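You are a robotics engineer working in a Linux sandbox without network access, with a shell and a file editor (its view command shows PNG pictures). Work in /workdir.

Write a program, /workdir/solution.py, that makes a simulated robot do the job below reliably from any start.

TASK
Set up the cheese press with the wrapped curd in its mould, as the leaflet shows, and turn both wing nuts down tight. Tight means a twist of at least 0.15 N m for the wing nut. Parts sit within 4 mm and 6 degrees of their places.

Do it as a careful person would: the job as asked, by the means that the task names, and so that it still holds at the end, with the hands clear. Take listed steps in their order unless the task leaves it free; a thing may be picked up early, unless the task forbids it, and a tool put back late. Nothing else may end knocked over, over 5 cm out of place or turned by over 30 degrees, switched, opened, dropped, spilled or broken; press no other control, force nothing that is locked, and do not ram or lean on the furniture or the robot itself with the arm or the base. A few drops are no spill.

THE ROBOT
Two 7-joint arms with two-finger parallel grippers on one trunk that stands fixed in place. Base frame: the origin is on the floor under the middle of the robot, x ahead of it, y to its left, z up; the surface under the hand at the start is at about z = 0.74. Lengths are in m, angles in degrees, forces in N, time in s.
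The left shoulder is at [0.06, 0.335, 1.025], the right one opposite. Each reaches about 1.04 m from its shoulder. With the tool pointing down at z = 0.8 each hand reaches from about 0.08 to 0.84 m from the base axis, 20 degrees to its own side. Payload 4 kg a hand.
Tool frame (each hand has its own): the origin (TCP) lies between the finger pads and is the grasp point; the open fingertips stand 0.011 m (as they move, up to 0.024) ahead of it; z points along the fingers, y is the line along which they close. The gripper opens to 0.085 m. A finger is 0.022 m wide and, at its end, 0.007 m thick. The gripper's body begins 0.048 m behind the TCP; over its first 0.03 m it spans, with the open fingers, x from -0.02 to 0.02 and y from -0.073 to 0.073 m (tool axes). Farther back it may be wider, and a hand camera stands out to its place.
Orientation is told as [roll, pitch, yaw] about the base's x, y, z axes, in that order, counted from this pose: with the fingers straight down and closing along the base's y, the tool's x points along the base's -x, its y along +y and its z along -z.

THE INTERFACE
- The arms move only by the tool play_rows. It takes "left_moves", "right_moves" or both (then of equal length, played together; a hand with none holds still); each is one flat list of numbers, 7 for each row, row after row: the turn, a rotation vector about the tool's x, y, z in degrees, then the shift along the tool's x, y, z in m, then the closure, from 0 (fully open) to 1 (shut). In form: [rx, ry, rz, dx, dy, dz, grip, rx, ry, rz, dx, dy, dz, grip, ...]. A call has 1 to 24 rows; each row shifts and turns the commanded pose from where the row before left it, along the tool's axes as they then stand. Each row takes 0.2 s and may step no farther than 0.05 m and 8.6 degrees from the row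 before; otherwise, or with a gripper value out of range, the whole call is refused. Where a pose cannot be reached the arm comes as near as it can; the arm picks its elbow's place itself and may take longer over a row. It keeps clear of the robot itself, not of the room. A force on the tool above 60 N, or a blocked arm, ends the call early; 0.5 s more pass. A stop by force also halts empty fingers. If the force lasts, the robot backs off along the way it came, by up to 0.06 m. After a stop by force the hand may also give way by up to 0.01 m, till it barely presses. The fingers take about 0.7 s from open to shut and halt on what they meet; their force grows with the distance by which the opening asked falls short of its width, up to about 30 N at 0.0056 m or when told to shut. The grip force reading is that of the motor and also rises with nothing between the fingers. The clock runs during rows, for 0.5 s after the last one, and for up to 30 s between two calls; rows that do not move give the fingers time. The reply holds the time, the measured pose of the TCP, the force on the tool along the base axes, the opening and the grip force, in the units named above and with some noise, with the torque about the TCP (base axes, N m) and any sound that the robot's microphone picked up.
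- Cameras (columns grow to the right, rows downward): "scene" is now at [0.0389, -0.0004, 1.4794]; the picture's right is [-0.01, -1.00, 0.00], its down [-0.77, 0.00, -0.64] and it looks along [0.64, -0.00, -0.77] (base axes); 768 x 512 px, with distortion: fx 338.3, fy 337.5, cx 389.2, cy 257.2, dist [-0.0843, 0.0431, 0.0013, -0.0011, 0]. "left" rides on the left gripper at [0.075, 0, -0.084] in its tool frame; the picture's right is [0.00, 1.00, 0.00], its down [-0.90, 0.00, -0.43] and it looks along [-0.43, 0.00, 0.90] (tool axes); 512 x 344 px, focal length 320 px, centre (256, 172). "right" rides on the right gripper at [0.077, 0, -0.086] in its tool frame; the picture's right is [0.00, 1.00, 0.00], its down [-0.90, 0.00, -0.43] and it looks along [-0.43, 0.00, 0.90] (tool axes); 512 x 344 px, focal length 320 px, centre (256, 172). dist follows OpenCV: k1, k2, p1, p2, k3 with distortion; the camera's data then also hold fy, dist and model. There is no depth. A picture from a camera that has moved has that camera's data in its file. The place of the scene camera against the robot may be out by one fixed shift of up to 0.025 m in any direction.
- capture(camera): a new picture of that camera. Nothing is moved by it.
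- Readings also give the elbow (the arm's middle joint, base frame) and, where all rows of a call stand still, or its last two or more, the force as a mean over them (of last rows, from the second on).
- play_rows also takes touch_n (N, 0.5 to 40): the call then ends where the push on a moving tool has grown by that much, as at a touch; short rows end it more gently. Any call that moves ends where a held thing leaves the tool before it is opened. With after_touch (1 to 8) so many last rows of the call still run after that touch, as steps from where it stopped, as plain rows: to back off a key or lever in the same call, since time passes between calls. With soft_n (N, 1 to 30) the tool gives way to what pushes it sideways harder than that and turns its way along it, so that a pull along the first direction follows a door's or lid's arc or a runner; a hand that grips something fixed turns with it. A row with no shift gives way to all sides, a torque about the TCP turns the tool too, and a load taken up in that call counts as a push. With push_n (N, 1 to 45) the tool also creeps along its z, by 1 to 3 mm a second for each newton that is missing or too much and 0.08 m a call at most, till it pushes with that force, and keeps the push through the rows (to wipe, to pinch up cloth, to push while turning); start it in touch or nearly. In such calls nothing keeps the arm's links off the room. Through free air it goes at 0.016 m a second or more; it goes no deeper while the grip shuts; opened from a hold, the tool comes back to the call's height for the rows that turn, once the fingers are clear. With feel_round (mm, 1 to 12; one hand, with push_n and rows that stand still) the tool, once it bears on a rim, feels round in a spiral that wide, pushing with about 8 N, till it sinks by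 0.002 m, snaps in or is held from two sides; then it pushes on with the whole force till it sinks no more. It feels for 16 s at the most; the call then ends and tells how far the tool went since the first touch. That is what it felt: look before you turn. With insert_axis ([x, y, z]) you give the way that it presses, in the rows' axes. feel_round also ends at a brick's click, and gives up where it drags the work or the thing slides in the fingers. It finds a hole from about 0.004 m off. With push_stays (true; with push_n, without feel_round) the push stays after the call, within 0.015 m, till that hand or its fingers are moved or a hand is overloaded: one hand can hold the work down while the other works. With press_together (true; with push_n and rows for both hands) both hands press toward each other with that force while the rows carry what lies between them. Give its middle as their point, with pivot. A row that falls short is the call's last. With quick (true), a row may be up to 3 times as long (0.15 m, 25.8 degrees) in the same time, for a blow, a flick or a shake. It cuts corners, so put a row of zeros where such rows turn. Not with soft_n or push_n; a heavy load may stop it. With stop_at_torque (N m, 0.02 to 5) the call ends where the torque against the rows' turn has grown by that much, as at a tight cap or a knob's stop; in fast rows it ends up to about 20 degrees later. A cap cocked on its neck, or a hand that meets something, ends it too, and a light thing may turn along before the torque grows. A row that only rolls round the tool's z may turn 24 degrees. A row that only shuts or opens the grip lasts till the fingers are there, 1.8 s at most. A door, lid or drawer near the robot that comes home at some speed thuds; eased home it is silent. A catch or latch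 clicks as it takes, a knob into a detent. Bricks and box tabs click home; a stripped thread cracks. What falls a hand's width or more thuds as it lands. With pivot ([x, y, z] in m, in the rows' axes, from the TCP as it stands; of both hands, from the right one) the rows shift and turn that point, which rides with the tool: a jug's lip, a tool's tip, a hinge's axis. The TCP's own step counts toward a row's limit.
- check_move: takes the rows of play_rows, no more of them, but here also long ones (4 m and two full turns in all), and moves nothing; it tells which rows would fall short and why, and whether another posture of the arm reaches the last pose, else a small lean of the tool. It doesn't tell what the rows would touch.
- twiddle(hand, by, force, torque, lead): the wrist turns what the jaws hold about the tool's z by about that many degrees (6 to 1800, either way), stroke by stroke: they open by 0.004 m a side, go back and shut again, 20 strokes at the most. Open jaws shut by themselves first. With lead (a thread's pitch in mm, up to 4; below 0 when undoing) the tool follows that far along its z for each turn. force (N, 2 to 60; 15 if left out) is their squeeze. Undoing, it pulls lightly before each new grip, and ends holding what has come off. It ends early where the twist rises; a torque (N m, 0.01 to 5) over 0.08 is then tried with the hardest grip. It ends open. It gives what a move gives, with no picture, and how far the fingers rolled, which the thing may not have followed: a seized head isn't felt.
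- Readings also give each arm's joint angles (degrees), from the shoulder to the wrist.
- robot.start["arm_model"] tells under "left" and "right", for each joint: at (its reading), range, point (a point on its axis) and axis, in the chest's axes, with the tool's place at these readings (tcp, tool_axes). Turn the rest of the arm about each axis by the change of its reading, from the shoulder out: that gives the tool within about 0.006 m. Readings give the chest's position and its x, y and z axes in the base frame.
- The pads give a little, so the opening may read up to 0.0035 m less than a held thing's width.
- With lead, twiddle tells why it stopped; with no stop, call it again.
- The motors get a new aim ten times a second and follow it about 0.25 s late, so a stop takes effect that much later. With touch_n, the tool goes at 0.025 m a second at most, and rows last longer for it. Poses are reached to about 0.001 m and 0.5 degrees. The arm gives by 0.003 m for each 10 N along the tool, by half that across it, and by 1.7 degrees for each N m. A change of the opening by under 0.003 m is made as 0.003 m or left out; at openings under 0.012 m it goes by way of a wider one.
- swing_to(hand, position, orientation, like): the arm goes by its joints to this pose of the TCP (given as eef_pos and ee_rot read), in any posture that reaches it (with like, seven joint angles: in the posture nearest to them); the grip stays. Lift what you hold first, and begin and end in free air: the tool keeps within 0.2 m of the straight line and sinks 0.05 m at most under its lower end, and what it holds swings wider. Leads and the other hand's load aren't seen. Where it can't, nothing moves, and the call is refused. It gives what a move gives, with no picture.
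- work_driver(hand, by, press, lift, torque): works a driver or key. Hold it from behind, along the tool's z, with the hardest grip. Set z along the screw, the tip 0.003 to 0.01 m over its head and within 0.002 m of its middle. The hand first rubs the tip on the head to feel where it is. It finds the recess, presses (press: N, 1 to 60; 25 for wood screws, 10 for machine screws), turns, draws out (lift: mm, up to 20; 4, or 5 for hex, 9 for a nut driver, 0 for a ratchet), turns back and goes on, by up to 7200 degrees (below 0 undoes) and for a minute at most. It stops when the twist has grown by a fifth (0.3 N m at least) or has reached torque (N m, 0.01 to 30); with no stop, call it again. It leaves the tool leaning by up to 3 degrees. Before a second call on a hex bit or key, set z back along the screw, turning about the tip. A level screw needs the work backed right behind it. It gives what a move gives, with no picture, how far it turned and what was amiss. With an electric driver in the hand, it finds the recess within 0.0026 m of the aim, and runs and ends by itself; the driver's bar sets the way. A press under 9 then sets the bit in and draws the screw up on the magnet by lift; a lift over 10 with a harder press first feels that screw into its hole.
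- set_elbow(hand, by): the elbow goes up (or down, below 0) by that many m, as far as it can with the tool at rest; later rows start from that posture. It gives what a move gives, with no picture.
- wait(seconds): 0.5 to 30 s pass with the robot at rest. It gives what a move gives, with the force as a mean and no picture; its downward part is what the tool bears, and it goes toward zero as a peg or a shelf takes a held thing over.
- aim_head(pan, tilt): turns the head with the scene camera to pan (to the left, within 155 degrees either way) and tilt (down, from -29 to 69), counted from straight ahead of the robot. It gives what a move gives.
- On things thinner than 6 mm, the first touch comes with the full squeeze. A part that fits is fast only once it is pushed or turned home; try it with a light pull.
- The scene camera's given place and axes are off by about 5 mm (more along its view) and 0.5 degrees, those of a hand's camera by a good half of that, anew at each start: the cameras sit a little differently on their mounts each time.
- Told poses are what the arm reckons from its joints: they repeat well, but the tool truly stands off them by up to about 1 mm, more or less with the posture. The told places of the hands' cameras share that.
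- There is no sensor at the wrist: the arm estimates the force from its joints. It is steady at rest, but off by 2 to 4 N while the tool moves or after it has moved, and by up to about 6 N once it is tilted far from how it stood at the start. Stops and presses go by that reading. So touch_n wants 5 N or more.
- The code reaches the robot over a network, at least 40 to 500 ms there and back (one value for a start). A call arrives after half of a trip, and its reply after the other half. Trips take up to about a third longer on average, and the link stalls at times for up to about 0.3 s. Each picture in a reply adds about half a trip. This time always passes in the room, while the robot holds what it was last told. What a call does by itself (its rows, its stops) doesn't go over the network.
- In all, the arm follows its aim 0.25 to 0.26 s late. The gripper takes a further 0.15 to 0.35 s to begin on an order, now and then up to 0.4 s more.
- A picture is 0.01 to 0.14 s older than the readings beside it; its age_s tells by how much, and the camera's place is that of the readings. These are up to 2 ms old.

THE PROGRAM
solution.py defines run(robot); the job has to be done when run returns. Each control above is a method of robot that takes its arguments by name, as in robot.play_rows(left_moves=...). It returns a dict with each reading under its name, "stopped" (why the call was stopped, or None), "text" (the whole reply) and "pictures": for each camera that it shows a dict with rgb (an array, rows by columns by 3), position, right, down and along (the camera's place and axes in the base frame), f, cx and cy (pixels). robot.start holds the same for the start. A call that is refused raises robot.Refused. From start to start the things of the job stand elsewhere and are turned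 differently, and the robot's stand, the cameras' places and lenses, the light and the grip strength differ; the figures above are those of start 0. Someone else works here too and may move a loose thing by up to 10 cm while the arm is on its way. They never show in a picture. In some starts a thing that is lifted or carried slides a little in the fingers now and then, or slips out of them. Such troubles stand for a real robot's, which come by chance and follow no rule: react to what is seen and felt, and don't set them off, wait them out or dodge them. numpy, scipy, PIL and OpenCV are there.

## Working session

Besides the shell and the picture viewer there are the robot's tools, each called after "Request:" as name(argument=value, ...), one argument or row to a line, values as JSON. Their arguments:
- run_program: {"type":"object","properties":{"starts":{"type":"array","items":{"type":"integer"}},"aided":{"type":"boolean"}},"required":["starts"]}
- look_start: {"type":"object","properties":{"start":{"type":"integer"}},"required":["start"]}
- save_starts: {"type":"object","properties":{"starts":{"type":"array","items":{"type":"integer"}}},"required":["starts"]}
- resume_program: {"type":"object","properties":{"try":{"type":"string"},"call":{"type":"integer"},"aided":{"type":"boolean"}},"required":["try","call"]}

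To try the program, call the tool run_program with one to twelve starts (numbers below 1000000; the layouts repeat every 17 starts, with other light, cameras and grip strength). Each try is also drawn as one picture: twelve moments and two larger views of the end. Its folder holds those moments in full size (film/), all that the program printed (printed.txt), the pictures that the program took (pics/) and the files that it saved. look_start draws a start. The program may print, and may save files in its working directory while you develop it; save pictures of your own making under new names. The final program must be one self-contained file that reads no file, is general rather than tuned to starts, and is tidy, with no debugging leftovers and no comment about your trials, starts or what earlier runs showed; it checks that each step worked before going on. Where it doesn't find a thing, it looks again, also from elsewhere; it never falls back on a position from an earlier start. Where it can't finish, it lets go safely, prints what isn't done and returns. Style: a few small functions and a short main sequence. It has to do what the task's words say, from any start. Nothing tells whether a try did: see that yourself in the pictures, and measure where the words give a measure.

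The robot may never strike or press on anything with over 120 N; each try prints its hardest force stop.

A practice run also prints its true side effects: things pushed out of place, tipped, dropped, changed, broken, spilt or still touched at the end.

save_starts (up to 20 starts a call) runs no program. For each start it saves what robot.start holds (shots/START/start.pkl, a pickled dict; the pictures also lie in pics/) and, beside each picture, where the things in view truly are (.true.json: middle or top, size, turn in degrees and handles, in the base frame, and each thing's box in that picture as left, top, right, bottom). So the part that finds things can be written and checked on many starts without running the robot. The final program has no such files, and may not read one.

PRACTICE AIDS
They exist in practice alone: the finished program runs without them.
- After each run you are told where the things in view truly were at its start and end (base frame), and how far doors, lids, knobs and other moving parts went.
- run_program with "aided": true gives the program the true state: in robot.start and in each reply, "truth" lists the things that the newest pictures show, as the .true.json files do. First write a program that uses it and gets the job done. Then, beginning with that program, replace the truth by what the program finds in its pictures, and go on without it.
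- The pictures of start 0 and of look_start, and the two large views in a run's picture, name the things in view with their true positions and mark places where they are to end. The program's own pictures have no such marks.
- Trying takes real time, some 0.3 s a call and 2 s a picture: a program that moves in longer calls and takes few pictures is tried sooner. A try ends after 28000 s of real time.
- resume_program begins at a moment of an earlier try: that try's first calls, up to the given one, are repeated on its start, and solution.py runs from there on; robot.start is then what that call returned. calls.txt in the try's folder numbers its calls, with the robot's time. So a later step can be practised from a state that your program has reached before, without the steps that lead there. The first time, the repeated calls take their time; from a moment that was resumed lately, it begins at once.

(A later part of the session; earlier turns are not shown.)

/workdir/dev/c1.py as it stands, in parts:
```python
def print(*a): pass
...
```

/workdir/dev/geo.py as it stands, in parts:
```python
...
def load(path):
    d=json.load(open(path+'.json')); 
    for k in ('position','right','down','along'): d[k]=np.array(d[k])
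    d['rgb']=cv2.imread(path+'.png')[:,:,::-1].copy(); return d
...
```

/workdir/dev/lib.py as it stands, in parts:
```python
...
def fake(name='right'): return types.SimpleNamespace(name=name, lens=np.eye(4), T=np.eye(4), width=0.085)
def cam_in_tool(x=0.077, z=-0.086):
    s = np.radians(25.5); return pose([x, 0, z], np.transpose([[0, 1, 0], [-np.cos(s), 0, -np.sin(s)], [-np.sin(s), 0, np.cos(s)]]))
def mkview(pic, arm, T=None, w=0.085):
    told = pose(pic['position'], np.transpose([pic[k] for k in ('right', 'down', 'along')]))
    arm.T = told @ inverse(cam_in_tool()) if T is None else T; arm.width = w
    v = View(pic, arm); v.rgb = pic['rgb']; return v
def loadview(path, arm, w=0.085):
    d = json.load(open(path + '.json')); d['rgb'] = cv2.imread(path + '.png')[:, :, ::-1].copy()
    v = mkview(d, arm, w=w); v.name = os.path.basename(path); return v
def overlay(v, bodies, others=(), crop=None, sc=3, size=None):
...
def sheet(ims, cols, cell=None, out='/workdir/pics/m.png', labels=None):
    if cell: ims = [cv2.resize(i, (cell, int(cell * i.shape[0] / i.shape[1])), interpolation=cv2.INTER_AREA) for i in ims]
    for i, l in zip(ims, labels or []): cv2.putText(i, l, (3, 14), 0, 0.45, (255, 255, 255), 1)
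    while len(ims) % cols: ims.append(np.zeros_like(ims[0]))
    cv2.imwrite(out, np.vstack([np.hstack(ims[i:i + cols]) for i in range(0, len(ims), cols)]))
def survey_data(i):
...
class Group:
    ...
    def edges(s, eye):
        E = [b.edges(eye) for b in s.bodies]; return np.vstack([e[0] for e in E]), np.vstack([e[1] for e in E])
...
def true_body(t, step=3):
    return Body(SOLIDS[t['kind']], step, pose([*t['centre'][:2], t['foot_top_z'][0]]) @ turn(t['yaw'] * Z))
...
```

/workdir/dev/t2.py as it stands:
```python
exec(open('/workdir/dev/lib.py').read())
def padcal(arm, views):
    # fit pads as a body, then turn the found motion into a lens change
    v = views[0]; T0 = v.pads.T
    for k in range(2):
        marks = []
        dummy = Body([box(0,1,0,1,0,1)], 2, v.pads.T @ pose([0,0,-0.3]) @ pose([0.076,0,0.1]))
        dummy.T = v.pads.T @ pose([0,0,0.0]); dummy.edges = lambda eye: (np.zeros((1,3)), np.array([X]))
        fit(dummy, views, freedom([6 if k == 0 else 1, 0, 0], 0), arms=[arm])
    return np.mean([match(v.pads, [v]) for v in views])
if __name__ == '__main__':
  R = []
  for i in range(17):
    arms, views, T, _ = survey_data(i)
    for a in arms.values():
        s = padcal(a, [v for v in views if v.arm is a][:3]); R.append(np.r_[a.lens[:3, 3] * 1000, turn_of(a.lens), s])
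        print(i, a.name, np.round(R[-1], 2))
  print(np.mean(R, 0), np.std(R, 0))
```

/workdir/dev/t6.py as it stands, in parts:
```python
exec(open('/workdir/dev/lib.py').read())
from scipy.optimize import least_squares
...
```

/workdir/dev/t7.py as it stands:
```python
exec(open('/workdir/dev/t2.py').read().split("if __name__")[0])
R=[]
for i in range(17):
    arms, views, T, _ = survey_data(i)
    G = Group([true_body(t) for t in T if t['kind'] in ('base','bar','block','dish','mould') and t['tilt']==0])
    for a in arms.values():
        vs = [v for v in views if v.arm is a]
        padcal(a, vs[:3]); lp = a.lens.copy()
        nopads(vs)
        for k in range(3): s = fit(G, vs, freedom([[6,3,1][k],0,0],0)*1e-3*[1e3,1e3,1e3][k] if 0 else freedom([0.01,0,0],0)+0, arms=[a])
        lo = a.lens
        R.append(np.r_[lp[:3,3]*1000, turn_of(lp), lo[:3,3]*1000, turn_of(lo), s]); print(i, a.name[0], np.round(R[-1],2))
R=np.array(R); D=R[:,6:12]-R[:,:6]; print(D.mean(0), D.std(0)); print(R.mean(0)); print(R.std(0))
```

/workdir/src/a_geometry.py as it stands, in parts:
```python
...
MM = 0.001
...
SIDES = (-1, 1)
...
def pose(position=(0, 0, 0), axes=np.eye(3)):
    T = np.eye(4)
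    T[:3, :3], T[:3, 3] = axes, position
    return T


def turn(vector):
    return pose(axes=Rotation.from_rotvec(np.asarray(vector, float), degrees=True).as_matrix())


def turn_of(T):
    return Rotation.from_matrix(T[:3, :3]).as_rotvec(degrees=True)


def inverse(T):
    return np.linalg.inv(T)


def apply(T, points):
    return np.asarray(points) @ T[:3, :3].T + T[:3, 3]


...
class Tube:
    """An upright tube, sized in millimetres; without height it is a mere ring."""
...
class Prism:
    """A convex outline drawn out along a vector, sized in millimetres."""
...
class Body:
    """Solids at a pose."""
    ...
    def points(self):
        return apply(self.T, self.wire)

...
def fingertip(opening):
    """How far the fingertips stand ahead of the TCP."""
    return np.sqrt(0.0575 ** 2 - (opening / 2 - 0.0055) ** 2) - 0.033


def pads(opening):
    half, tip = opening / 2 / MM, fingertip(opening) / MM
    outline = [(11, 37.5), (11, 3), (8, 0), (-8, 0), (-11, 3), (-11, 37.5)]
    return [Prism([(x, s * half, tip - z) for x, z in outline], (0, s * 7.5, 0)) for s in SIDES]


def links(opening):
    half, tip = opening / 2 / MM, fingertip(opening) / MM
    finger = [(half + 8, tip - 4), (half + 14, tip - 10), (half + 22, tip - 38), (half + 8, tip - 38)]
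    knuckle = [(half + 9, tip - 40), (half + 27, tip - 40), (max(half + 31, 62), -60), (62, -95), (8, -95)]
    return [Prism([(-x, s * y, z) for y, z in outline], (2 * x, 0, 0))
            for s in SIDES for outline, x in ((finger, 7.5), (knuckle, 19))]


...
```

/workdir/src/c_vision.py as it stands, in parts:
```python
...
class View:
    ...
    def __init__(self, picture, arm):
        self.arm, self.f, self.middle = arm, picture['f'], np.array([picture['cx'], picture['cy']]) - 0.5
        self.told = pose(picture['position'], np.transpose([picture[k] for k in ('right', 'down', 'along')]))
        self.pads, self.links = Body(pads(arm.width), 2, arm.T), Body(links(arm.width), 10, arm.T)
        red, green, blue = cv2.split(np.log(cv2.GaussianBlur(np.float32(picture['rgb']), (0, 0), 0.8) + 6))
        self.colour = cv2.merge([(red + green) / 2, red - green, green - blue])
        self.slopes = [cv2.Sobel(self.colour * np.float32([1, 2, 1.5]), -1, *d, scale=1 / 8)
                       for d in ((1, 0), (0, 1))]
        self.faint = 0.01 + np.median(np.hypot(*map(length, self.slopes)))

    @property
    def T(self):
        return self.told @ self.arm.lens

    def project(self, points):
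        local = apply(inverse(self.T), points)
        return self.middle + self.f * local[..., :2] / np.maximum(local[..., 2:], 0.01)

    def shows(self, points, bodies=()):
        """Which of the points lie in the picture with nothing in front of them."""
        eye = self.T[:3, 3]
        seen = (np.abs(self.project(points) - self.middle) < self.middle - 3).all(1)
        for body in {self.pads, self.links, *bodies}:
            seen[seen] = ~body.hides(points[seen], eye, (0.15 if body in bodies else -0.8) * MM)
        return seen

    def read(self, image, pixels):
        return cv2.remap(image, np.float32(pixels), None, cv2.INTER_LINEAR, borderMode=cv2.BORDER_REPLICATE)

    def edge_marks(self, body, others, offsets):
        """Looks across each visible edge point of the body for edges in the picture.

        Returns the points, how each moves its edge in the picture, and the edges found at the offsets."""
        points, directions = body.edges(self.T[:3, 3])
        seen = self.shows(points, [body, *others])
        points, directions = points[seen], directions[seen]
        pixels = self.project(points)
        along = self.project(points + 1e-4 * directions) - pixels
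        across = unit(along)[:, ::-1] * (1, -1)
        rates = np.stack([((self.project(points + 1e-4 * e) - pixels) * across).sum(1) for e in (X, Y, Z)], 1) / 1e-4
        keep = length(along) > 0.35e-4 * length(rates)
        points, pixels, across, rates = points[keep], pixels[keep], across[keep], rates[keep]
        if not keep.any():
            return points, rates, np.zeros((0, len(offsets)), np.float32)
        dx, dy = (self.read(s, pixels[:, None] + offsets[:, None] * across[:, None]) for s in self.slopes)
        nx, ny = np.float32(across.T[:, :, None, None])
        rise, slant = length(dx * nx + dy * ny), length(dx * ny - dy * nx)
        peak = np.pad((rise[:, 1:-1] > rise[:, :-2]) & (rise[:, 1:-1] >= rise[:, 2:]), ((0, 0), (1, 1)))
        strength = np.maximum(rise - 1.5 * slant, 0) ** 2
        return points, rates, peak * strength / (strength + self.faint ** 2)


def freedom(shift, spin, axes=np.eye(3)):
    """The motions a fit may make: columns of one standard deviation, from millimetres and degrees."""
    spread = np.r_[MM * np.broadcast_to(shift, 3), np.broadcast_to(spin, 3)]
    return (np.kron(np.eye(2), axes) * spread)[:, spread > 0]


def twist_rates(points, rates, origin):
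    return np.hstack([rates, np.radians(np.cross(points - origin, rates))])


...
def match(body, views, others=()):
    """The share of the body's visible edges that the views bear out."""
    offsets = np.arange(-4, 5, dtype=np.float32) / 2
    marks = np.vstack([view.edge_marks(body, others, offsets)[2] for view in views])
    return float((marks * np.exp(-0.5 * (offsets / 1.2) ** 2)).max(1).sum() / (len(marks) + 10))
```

```bash
cd /workdir; python - <<'E'
s=open('src/c_vision.py').read()
old=s[s.index("        red, green, blue = cv2.split"):s.index("    @property\n    def T(self)")]
new='''        red, green, blue = cv2.split(cv2.GaussianBlur(np.float32(picture['rgb']), (0, 0), 0.8) + 6)
        self.level = (red + green) / 2
        self.colour = np.log(cv2.merge([self.level, red / green, green / blue]))
        opposed = cv2.merge([self.level, 2 * (red - green), 2 * (green - blue)])
        self.slopes = [cv2.Sobel(opposed, -1, *d, scale=1 / 8) for d in ((1, 0), (0, 1))]
        self.faint = 0.01 + np.median(np.hypot(*map(length, self.slopes)) / self.level)

'''
s=s.replace(old,new)
s=s.replace("cv2.INTER_LINEAR, borderMode","cv2.INTER_CUBIC, borderMode")
s=s.replace("""        dx, dy = (self.read(s, pixels[:, None] + offsets[:, None] * across[:, None]) for s in self.slopes)
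""","""        pixels = pixels[:, None] + offsets[:, None] * across[:, None]
        dx, dy, level = (self.read(image, pixels) for image in (*self.slopes, self.level))
""")
s=s.replace("strength = np.maximum(rise - 1.5 * slant, 0) ** 2","strength = (np.maximum(rise - 1.5 * slant, 0) / level) ** 2")
open('src/c_vision.py','w').write(s)
E
python dev/t7.py | tail -5
```

```text
16 l [ 0.42 -1.61 -1.19  0.41 -0.31  0.27 -1.57 -2.44 -1.62  0.13  0.04  0.09  0.69]
16 r [ 0.18 -2.25 -1.09  0.17 -0.12  0.19 -0.99 -0.62 -1.26  0.34 -0.21  0.13  0.68]
[-0.1423 -0.0829 -0.3004 -0.2493  0.0737 -0.0654] [0.9642 1.5863 0.5551 0.2717 0.19   0.1282]
[-0.2351 -0.0662 -1.3916  0.2748 -0.1223  0.0035 -0.3774 -0.1491 -1.692   0.0255 -0.0487 -0.062   0.7076]
[1.4684 1.9845 3.7108 0.153  0.2046 0.1793 1.5127 2.3541 3.619  0.2893 0.2654 0.2014 0.0464]
```

```bash
cd /workdir; cat > dev/ref.py <<'E'
exec(open('/workdir/dev/t2.py').read().split("if __name__")[0])
from scipy.spatial import cKDTree
OFFS = np.arange(-8, 9, dtype=np.float32) / 2
def measure(view, body, others=(), width=1.0):
    P, rate, mark = view.edge_marks(body, others, OFFS)
    pull = mark * np.exp(-0.5 * (OFFS / width) ** 2)
    w = pull.sum(1) / (pull.sum(1) + 0.3); want = pull @ OFFS / (pull.sum(1) + 1e-9)
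    return P, rate, w, want
def param_rates(view, build, p, T, step, P, rate):
    J = []
    for k in range(len(p)):
        q = np.array(p, float); q[k] += 1e-3
        E = Body(build(q), step, T).edges(view.T[:3, 3])[0]
        d, i = cKDTree(E).query(P); J.append(np.where(d < 2e-5, ((E[i] - P) * rate).sum(1) / 1e-3, 0))
    return np.transpose(J)
LM = freedom([3, 3, 6], 0.4)
def lens_rates(view, P, rate): return -twist_rates(P, rate, view.T[:3, 3]) @ np.kron(np.eye(2), view.T[:3, :3]) @ LM
def schur(Jg, Jl, w, r):
    A = Jl.T * w @ Jl + np.eye(Jl.shape[1]); B = Jl.T * w @ Jg
    return Jg.T * w @ Jg - B.T @ np.linalg.solve(A, B), Jg.T @ (w * r) - B.T @ np.linalg.solve(A, Jl.T @ (w * r))
E
cat > dev/t8.py <<'E'
exec(open('/workdir/dev/ref.py').read())
def build(p):
    half, thick, tip, ln, wx, ch, cz = p
    outline = [(wx, ln), (wx, cz), (wx-ch, 0), (-wx+ch, 0), (-wx, cz), (-wx, ln)]
    return [Prism([(x, s * half, tip - z) for x, z in outline], (0, s * thick, 0)) for s in SIDES]
p = np.array([42.55, 7.5, 11.0, 37.5, 11, 3, 3])
probs = []
for i in range(17):
    arms, views, T, _ = survey_data(i)
    G = Group([true_body(t) for t in T if t['kind'] in ('base','bar','block','mould') and t['tilt']==0])
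    for a in arms.values():
        vs = [v for v in views if v.arm is a][::2]; padcal(a, vs[:3]); probs.append((a, vs, G))
        fit(G, vs, freedom([0.01,0,0],0), arms=[a])
for it in range(5):
    H, g, sc = 0, 0, []
    for a, vs, G in probs:
        for v in vs: v.pads = Body(build(p), 2, v.pads.T)
        fit(G, vs, freedom([0.01,0,0],0), arms=[a])
        Jg, Jl, W, R = [], [], [], []
        for v in vs:
            for b in (G, v.pads):
                P, rate, w, want = measure(v, b, width=1.5)
                if not len(P): continue
                Jl.append(lens_rates(v, P, rate)); W.append(w); R.append(want)
                Jg.append(param_rates(v, build, p, v.pads.T, 2, P, rate) if b is v.pads else np.zeros((len(P), len(p))))
            sc.append(match(v.pads, [v]))
        h, gg = schur(np.vstack(Jg), np.vstack(Jl), np.hstack(W), np.hstack(R)); H = H + h; g = g + gg
    p = p + 1.3 * np.linalg.solve(H + np.eye(len(p)), g); print(np.round(p, 2), np.mean(sc))
L = np.array([np.r_[a.lens[:3,3]*1000, turn_of(a.lens)] for a,_,_ in probs]); print(L.mean(0), L.std(0))
ims = []
for v in (probs[0][1][0], probs[9][1][0]):
    im = overlay(v, [v.pads], sc=5); ims += [im[1000:1720, 0:800], im[1000:1720, -800:]]
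sheet(ims, 2, 700)
E
python dev/t8.py
```

```text
[42.55  6.79 10.04 37.15 10.79  2.64  3.25] 0.5126637453929737
[42.56  6.55 10.03 37.18 10.87  2.45  3.45] 0.6020363097867141
[42.59  6.46 10.11 37.2  10.92  2.44  3.56] 0.6216320879757404
[42.62  6.41 10.15 37.25 10.95  2.51  3.64] 0.6217688593583611
[42.63  6.39 10.16 37.26 10.97  2.53  3.67] 0.6219871938228607
[-0.4412  0.1372 -1.823   0.0796 -0.0494 -0.0518] [1.5968 1.9889 3.6768 0.2427 0.26   0.1883]
```

View /workdir/pics/m.png

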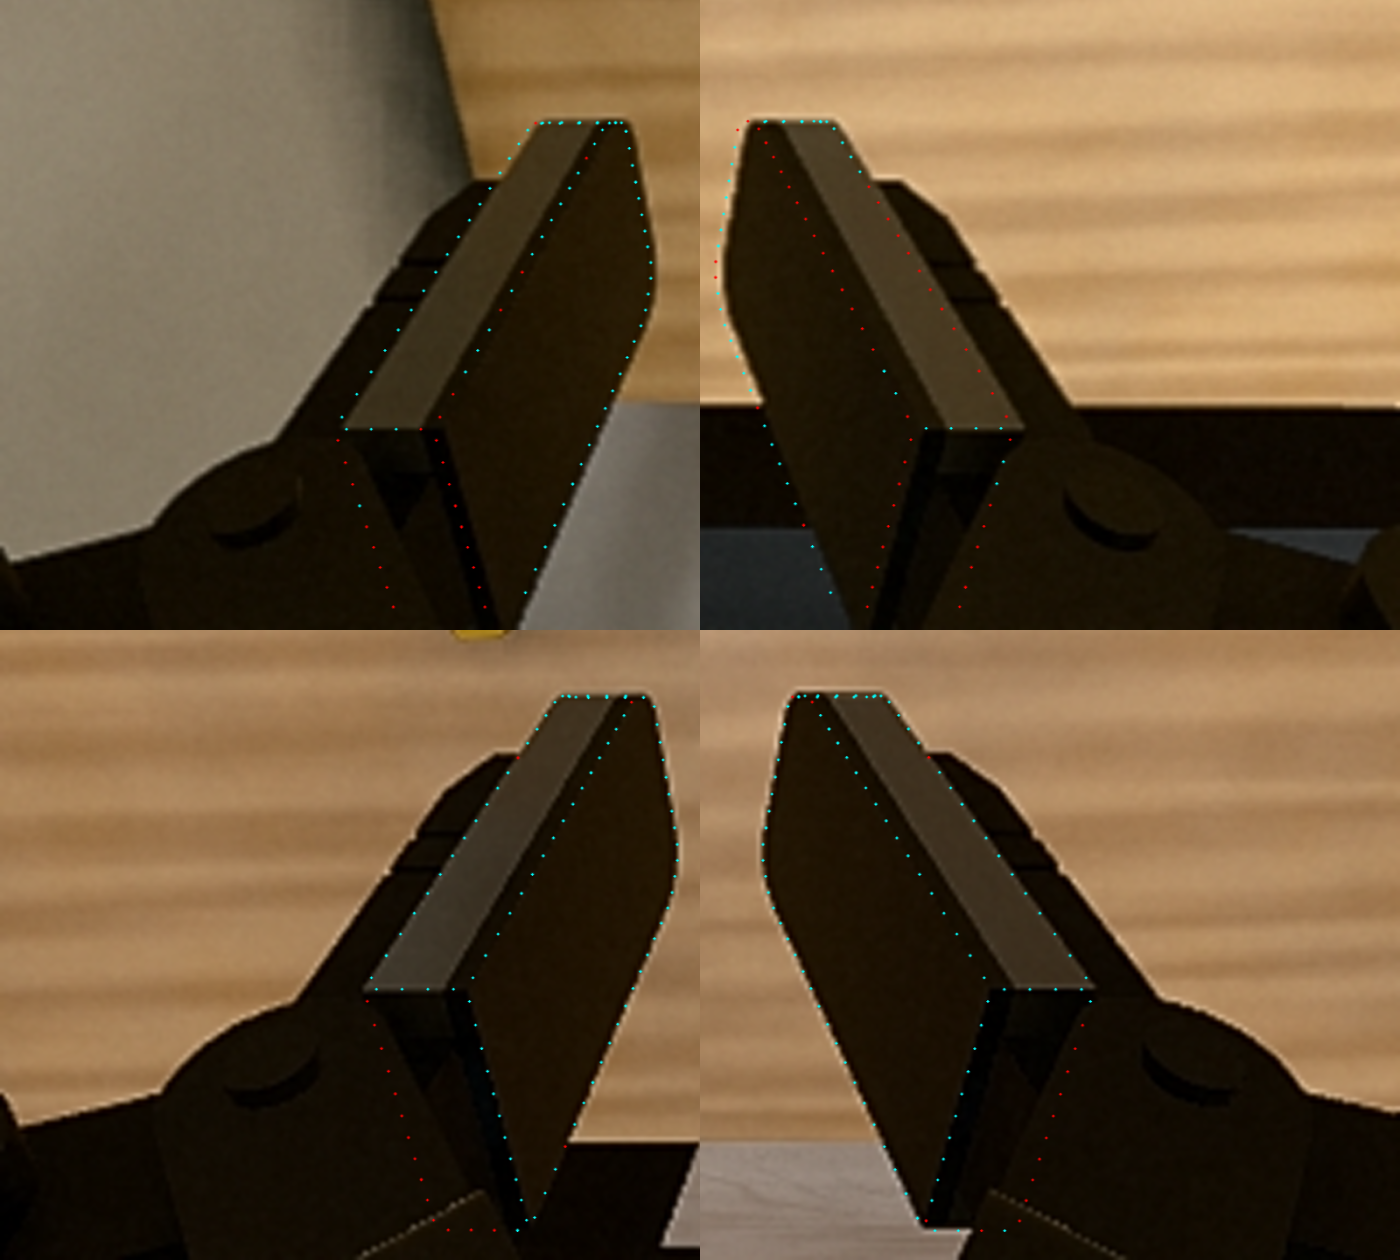

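```bash
cd /workdir; python - <<'E'
s=open('src/a_geometry.py').read()
old=s[s.index("def pads(opening)"):s.index("def links(opening)")]
new='''def pads(opening):
    half, tip = opening / 2 / MM, fingertip(opening) / MM - 0.8
    outline = [(11, 37.3), (11, 3.7), (8.5, 0), (-8.5, 0), (-11, 3.7), (-11, 37.3)]
    return [Prism([(x, s * half, tip - z) for x, z in outline], (0, s * 6.4, 0)) for s in SIDES]


'''
open('src/a_geometry.py','w').write(s.replace(old,new))
E
cat > dev/t9.py <<'E'
exec(open('/workdir/dev/ref.py').read())
def intr(v, P, rate):
    L = apply(inverse(v.T), P); lat = (L * [1,1,0]) @ v.T[:3,:3].T; r2 = (L[:,:2]**2).sum(1)/L[:,2]**2
    a = (lat*rate).sum(1)*0.01; return np.c_[a, a*r2]
out=[]
for i in range(17):
    arms, views, T, _ = survey_data(i)
    G = Group([true_body(t) for t in T if t['kind'] in ('base','bar','block','mould') and t['tilt']==0])
    for a in arms.values():
        vs = [v for v in views if v.arm is a]; padcal(a, vs[:3]); lp = a.lens.copy()
        for k in range(2): fit(G, vs, freedom([0.01,0,0],0), arms=[a])
        Jg, Jl, W, R = [], [], [], []
        for v in vs:
            P, rate, w, want = measure(v, G, width=1.5)
            if len(P): Jl.append(lens_rates(v, P, rate)); W.append(w); R.append(want); Jg.append(intr(v,P,rate))
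        h, g = schur(np.vstack(Jg), np.vstack(Jl), np.hstack(W), np.hstack(R))
        d = inverse(lp) @ a.lens
        out.append((h,g, np.r_[d[:3,3]*1000, turn_of(d)], g[0]/h[0,0], np.mean([match(v.pads,[v]) for v in vs])))
H=sum(o[0] for o in out); g=sum(o[1] for o in out); print(np.linalg.solve(H,g), g[0]/H[0,0]); print(np.round([o[3] for o in out],2)); print(np.round([o[4] for o in out],2))
D=np.array([o[2] for o in out]); print(D.mean(0), D.std(0))
E
python dev/t9.py
```

```text
[ 0.0917 -0.0953] 0.10444049523876747
[ 0.34 -1.03 -0.07  0.12 -0.1   0.24  0.38  0.08  0.42  0.18 -0.28  0.18  0.26  0.17  0.23 -0.   -0.01 -0.1   0.17  0.18  0.02  0.02  0.75 -0.3  -0.09  0.51  1.25  2.02 -0.42  0.19  0.07 -0.59 -0.04
 -0.9 ]
[0.63 0.6  0.46 0.65 0.58 0.65 0.63 0.58 0.53 0.59 0.68 0.61 0.64 0.58 0.57 0.65 0.66 0.54 0.62 0.75 0.65 0.62 0.6  0.54 0.64 0.61 0.71 0.57 0.46 0.7  0.67 0.55 0.58 0.51]
[ 0.0035  0.1577 -0.1684  0.0717  0.0029 -0.0492] [0.5184 0.2864 0.3217 0.149  0.1872 0.0915]
```

```bash
cd /workdir; cat > dev/t10.py <<'E'
exec(open('/workdir/dev/ref.py').read())
LL={}
for i in range(17):
    arms, views, T, _ = survey_data(i)
    G = Group([true_body(t) for t in T if t['kind'] in ('base','bar','block','mould') and t['tilt']==0])
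    for a in arms.values():
        vs = [v for v in views if v.arm is a]; padcal(a, vs[:3]); LL[i, a.name, 'pad'] = a.lens.copy()
        for k in range(2): fit(G, vs, freedom([0.01,0,0],0), arms=[a])
        LL[i, a.name] = a.lens.copy()
arms = {n: fake(n) for n in ('left', 'right')}
for n in arms: arms[n].lens = LL[0, n, 'pad']
fs = sorted(glob.glob('/workdir/runs/005_start0/pics/0[3-7]*t.png'))
views = [loadview(f[:-4], arms['left' if 'left' in f else 'right']) for f in fs]
base = Body(SOLIDS['base'], 3, pose([0.348, 0.002, 0.74]) @ turn([0, 0, -88]))
for k in range(3):
    s = fit(base, views, freedom(3, [0.01, 0.01, 1]), arms=list(arms.values())); print(s, base.T[:3, 3], turn_of(base.T))
for n,a in arms.items():
    for l in (LL[0,n,'pad'], LL[0,n], a.lens): print(n, l[:3,3]*1000, turn_of(l))
    LL[0,n] = a.lens
pickle.dump(LL, open('data/lenses.pkl','wb'))
sheet([overlay(v, [base], crop=base, sc=3) for v in (views[0], views[3], views[5], views[10], views[12], views[15])], 3, 600)
E
python dev/t10.py; cat >> dev/lib.py <<'E'
def survey_cal(i, which=None):
    arms, views, T, s = survey_data(i); LL = pickle.load(open('/workdir/data/lenses.pkl', 'rb'))
    for n, a in arms.items(): a.lens = LL[(i, n, which) if which else (i, n)]
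    return arms, views, T, s
E
```

```text
0.5708738565444946 [0.3477 0.0011 0.7388] [ -0.0051  -0.0024 -87.9586]
0.5705101490020752 [0.3477 0.0011 0.7388] [ -0.01    -0.0044 -87.9582]
0.5707383155822754 [0.3477 0.0011 0.7388] [ -0.0149  -0.0066 -87.9653]
left [  1.3721  -2.0229 -11.7291] [-0.0052 -0.2329 -0.0096]
left [  1.3942  -1.8435 -11.8323] [ 0.0773 -0.2202  0.0176]
left [  3.1431   0.4586 -14.9596] [ 0.496  -0.4463 -0.0697]
right [0.4763 3.1863 3.8152] [-0.0462 -0.2124  0.0166]
right [0.1983 4.0743 3.254 ] [ 0.3737 -0.1051 -0.1545]
right [0.3271 5.3088 2.841 ] [ 0.4222  0.0793 -0.2326]
```

View /workdir/pics/m.png

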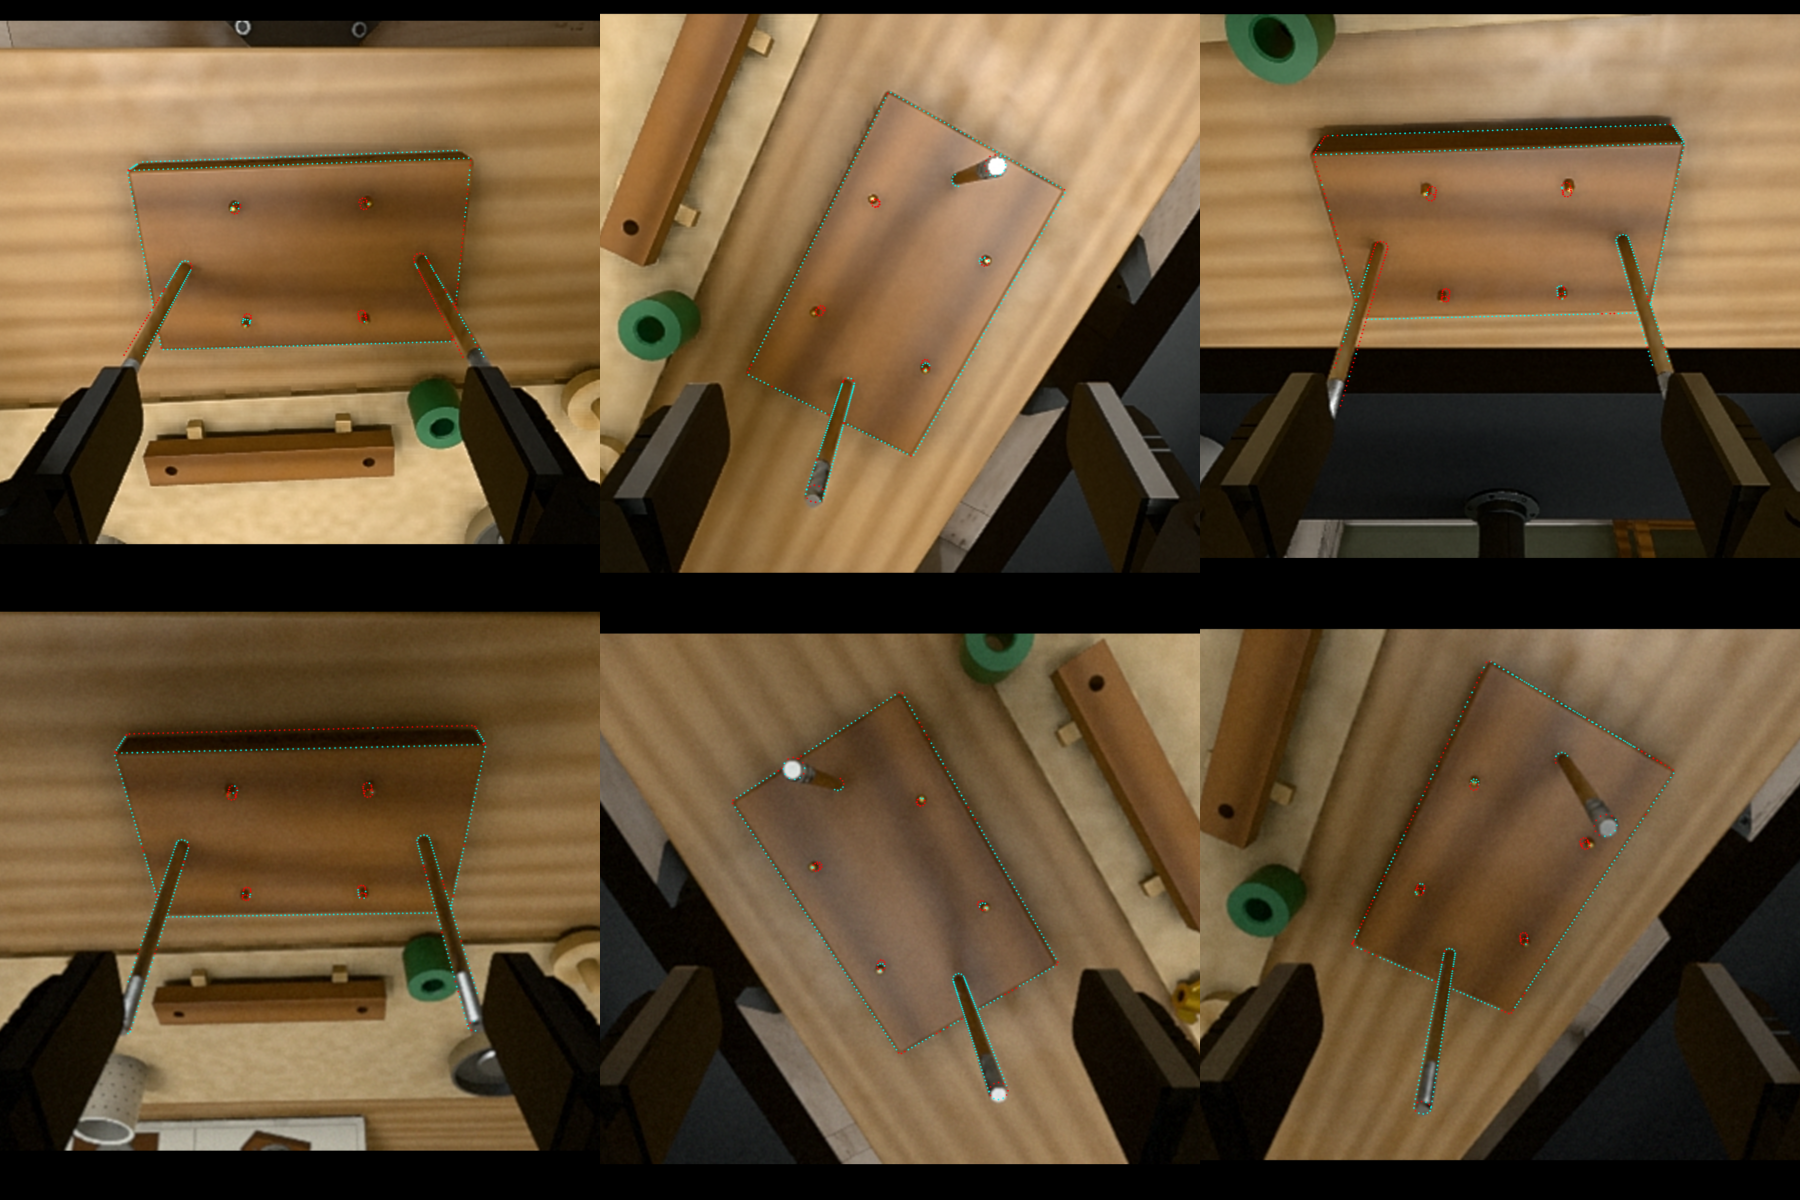

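```bash
cd /workdir; python - <<'E'
exec(open('/workdir/dev/lib.py').read())
arms, views, T, _ = survey_data(0)
C={}
for n in arms:
    M=[inverse(v.pads.T)@v.told for v in views if v.arm is arms[n]]
    C[n]=pose(np.mean([m[:3,3] for m in M],0), Rotation.from_matrix([m[:3,:3] for m in M]).mean().as_matrix()); print(n, C[n], np.std([m[:3,3] for m in M],0), np.std([turn_of(inverse(C[n])@m) for m in M],0))
pickle.dump(C, open('data/mount0.pkl','wb'))
s=open('dev/lib.py').read()
s=s.replace("inverse(cam_in_tool())","inverse(pickle.load(open('/workdir/data/mount0.pkl','rb'))[arm.name])")
open('dev/lib.py','w').write(s)
E
cat > dev/t11.py <<'E'
exec(open('/workdir/dev/ref.py').read())
def build(p):
    L, W, H, rx, rr, top, px, py, pr, ph = p
    return [box(-L, L, -W, W, 0, H), *(Tube(0, rr, H, top, s * rx) for s in SIDES), *(Tube(0, pr, H, ph, s * px, t * py) for s in SIDES for t in SIDES)]
p = np.array([105,65,26,78,4,164,40.5,40.5,2.2,34.])
LL = pickle.load(open('data/lenses.pkl','rb')); probs=[]
for n in ('left','right'):
    a = fake(n); a.lens = LL[0,n,'pad']
    probs.append([a, [loadview(f[:-4], a) for f in sorted(glob.glob(f'/workdir/runs/005_start0/pics/0[3-7]*_{n}.png'))], pose([0.348, 0.002, 0.74]) @ turn([0, 0, -88])])
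mo = freedom([3,3,0.5],[0,0,1])
for it in range(5):
    H, g = 0, 0
    for pr in probs:
        a, vs, T = pr; b = Body(build(p), 2, T); s = fit(b, vs, mo, arms=[a]); pr[2] = b.T
        if it in (0,4): print(s, b.T[:3,3], turn_of(b.T), a.lens[:3,3]*1000, turn_of(a.lens))
        Jg, Jl, W, R = [], [], [], []
        for v in vs:
            for t in (b, v.pads):
                P, rate, w, want = measure(v, t, width=1.5)
                Jl.append(np.c_[lens_rates(v, P, rate), twist_rates(P, rate, b.centre) @ mo * (t is b)]); W.append(w); R.append(want)
                Jg.append(param_rates(v, build, p, b.T, 2, P, rate) if t is b else np.zeros((len(P), len(p))))
        h, gg = schur(np.vstack(Jg), np.vstack(Jl), np.hstack(W), np.hstack(R)); H = H + h; g = g + gg
    p = p + 1.2 * np.linalg.solve(H + np.eye(len(p)), g); print(np.round(p, 2))
for a,_,_ in probs: LL[0,a.name]=a.lens
pickle.dump(LL, open('data/lenses.pkl','wb'))
sheet([overlay(v, [Body(build(p),2,pr[2])], crop=b, sc=4) for pr in probs for v in pr[1][3:6:2]], 2, 800)
E
python dev/t11.py
```

```text
left [[ 0.0009 -0.9026 -0.4306  0.0749]
 [ 1.      0.0007  0.0005  0.0001]
 [-0.0001 -0.4306  0.9026 -0.0835]
 [ 0.      0.      0.      1.    ]] [0.0002 0.0003 0.0002] [0.047  0.0167 0.0579]
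right [[ 0.0004 -0.9026 -0.4305  0.076 ]
 [ 1.      0.0007 -0.0004  0.0006]
 [ 0.0007 -0.4305  0.9026 -0.0866]
 [ 0.      0.      0.      1.    ]] [0.0003 0.0002 0.0005] [0.1088 0.0276 0.0353]
0.6838768124580383 [0.3485 0.0019 0.7385] [  0.      0.    -88.002] [  1.1077  -1.635  -11.8391] [ 0.1621 -0.0993  0.0156]
0.6008625030517578 [0.3472 0.0008 0.7385] [  0.      0.    -88.012] [-0.3755  3.8556  3.0738] [ 0.239   0.1632 -0.2137]
[104.41  64.24  24.24  78.03   3.49 162.56  41.15  41.22   1.97  31.41]
[104.36  64.19  23.21  78.05   3.5  161.84  41.4   41.41   1.92  30.78]
[104.36  64.2   23.07  78.04   3.55 161.68  41.51  41.49   1.9   30.94]
[104.36  64.2   23.01  78.02   3.49 161.54  41.49  41.52   1.89  31.16]
0.7713167667388916 [0.3484 0.002  0.743 ] [  0.      0.    -87.993] [  1.0789  -1.9189 -11.6784] [ 0.0125 -0.0908  0.0094]
0.6818938255310059 [0.3472 0.0009 0.7428] [  0.      0.    -87.981] [-0.4037  3.6059  3.2259] [ 0.0901  0.1706 -0.2258]
[104.37  64.2   22.98  78.02   3.5  161.56  41.5   41.52   1.91  31.17]
```

View /workdir/pics/m.png

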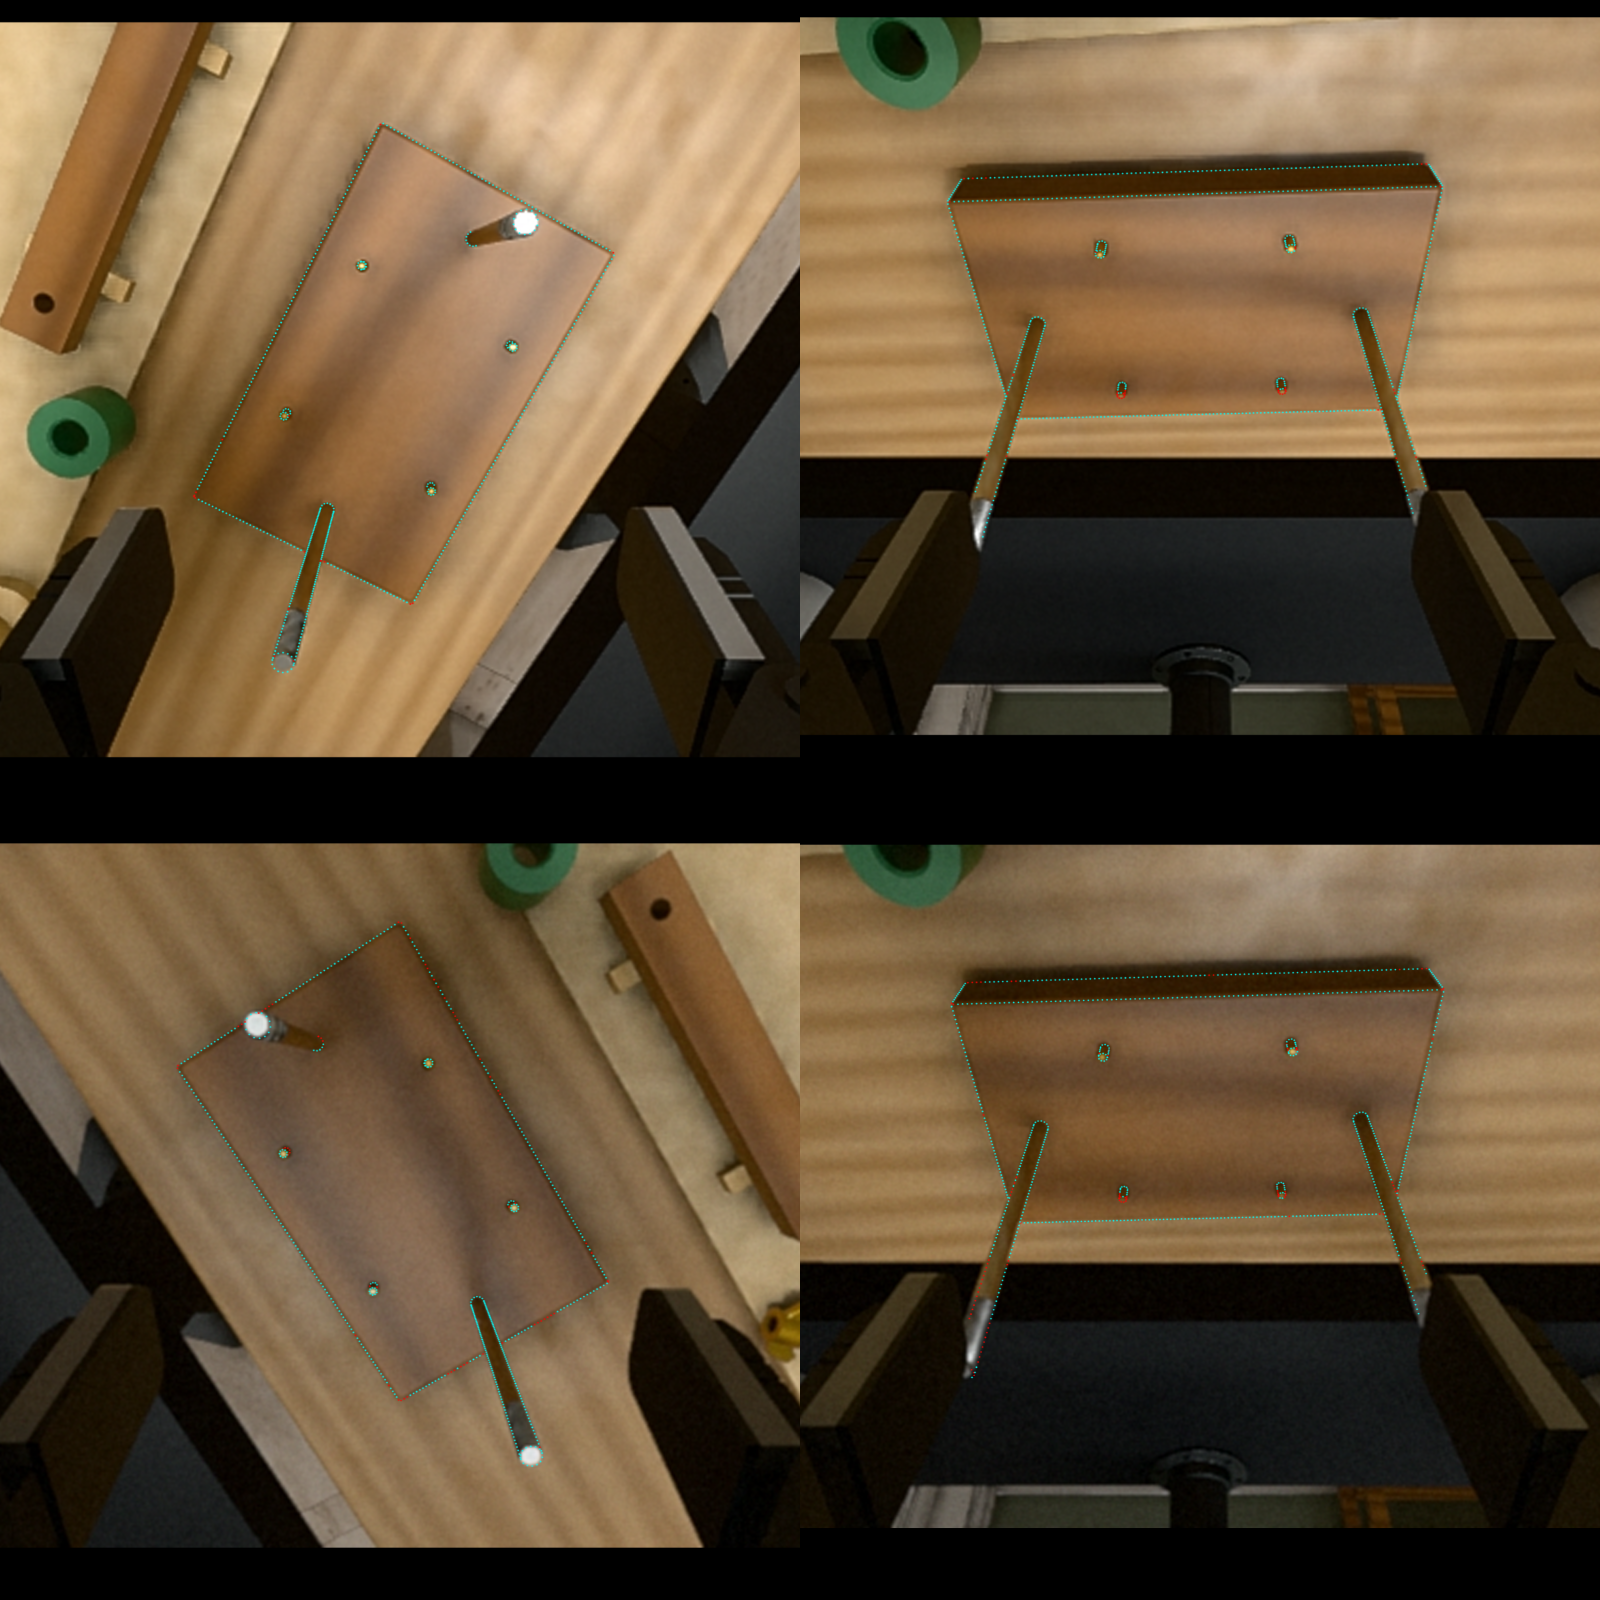

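```bash
cd /workdir; cat > dev/t12.py <<'E'
exec(open('/workdir/dev/ref.py').read())
B = {
 'curd': (lambda p: [Tube(0, p[0], 0, p[1]), Tube(0, p[2], p[3], p[4])], [21, 40, 24.2, 7, 32]),
 'dish': (lambda p: [Tube(0, p[0], 0, p[1]), Tube(p[2], p[3], p[7], p[4]), Tube(0, p[5], p[1], p[6])], [51, 4, 51, 54, 18, 24, 10, 3]),
 'mould': (lambda p: [Tube(p[0], p[1], 0, p[2])], [26.3, 29.5, 66]),
 'follower': (lambda p: [Tube(0, p[0], p[6], p[1]), Tube(0, p[2], p[1], p[3]), Tube(0, p[4], p[5], p[5])], [25, 14, 8, 38, 6.5, 40, 0]),
 'block': (lambda p: [Tube(p[0], p[1], 0, p[2])], [10, 20, 34]),
 'bar': (lambda p: [box(-p[0], p[0], -p[1], p[1], 0, p[2]), *(Tube(0, p[3], p[2], p[2], s * p[4]) for s in SIDES)], [98, 16, 18, 5.5, 78]),
}
CL = dict(mould='025_right', curd='030_right', dish='037_left', follower='041_left', block='047_left', bar='052_left')
data = [survey_cal(i) for i in range(17)]
ims=[]
for kind in sys.argv[1:]:
    build, p = B[kind]; p = np.array(p, float); probs = []
    for i, (arms, views, T, _) in enumerate(data):
        for t in T:
            if t['kind'] == kind and t['tilt'] == 0:
                b = true_body(t); vs = [v for v in views if v.shows(b.points()).all()]
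                if i == 0: vs += [loadview('runs/003_start0/pics/' + CL[kind], arms[CL[kind][4:]])] * 3
                if vs: probs.append([vs, b.T, b.T, [true_body(u) for u in T if u['kind'] in SOLIDS and u['kind'] not in (kind, 'nut', 'board')]])
    mo = freedom([2,2,0.001],[0,0,1 if kind == 'bar' else 0])
    for it in range(5):
        H, g, S = 0, 0, []
        for pr in probs:
            vs, T, T0, oth = pr; b = Body(build(p), 2, T0); S.append(fit(b, vs, mo, oth)); pr[1] = b.T
            Jg, Jl, W, R = [], [], [], []
            for v in vs:
                P, rate, w, want = measure(v, b, oth, width=1.3)
                if not len(P): continue
                Jl.append(twist_rates(P, rate, b.centre) @ mo); W.append(w); R.append(want); Jg.append(param_rates(v, build, p, b.T, 2, P, rate))
            h, gg = schur(np.vstack(Jg), np.vstack(Jl), np.hstack(W), np.hstack(R)); H = H + h; g = g + gg
        p = p + 1.3 * np.linalg.solve(H + 3 * np.eye(len(p)), g)
    E = np.array([(pr[1][:2,3]-pr[2][:2,3])*1000 for pr in probs])
    print(kind, np.round(p, 2), 'score', np.round([np.mean(S), np.min(S)],2), 'err', E.mean(0).round(2), E.std(0).round(2))
    for pr, k in ((probs[0], -1), (probs[3], 0), (probs[5], -1)):
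        b = Body(build(p), 2, pr[1]); ims.append(overlay(pr[0][k], [b], crop=b, sc=6))
sheet(ims, 6, 300)
E
python dev/t12.py curd dish mould follower block bar
```

```text
curd [21.6  40.57 23.92  2.34 29.95] score [0.56 0.44] err [-0.41 -0.56] [0.62 0.45]
dish [51.35  1.05 50.96 53.99 17.89 23.68  9.21  0.28] score [0.74 0.68] err [-0.07  0.21] [0.33 0.53]
mould [26.02 29.56 65.62] score [0.78 0.68] err [-0.02 -0.06] [0.47 0.36]
follower [25.16 14.15  7.24 41.3   6.17 40.74  3.29] score [0.7  0.59] err [-0.04  0.07] [0.38 0.58]
block [ 8.73 19.78 33.79] score [0.88 0.81] err [0.07 0.06] [0.24 0.32]
bar [97.8  15.74 18.52  4.38 77.94] score [0.82 0.67] err [0.02 0.09] [0.28 0.3 ]
```

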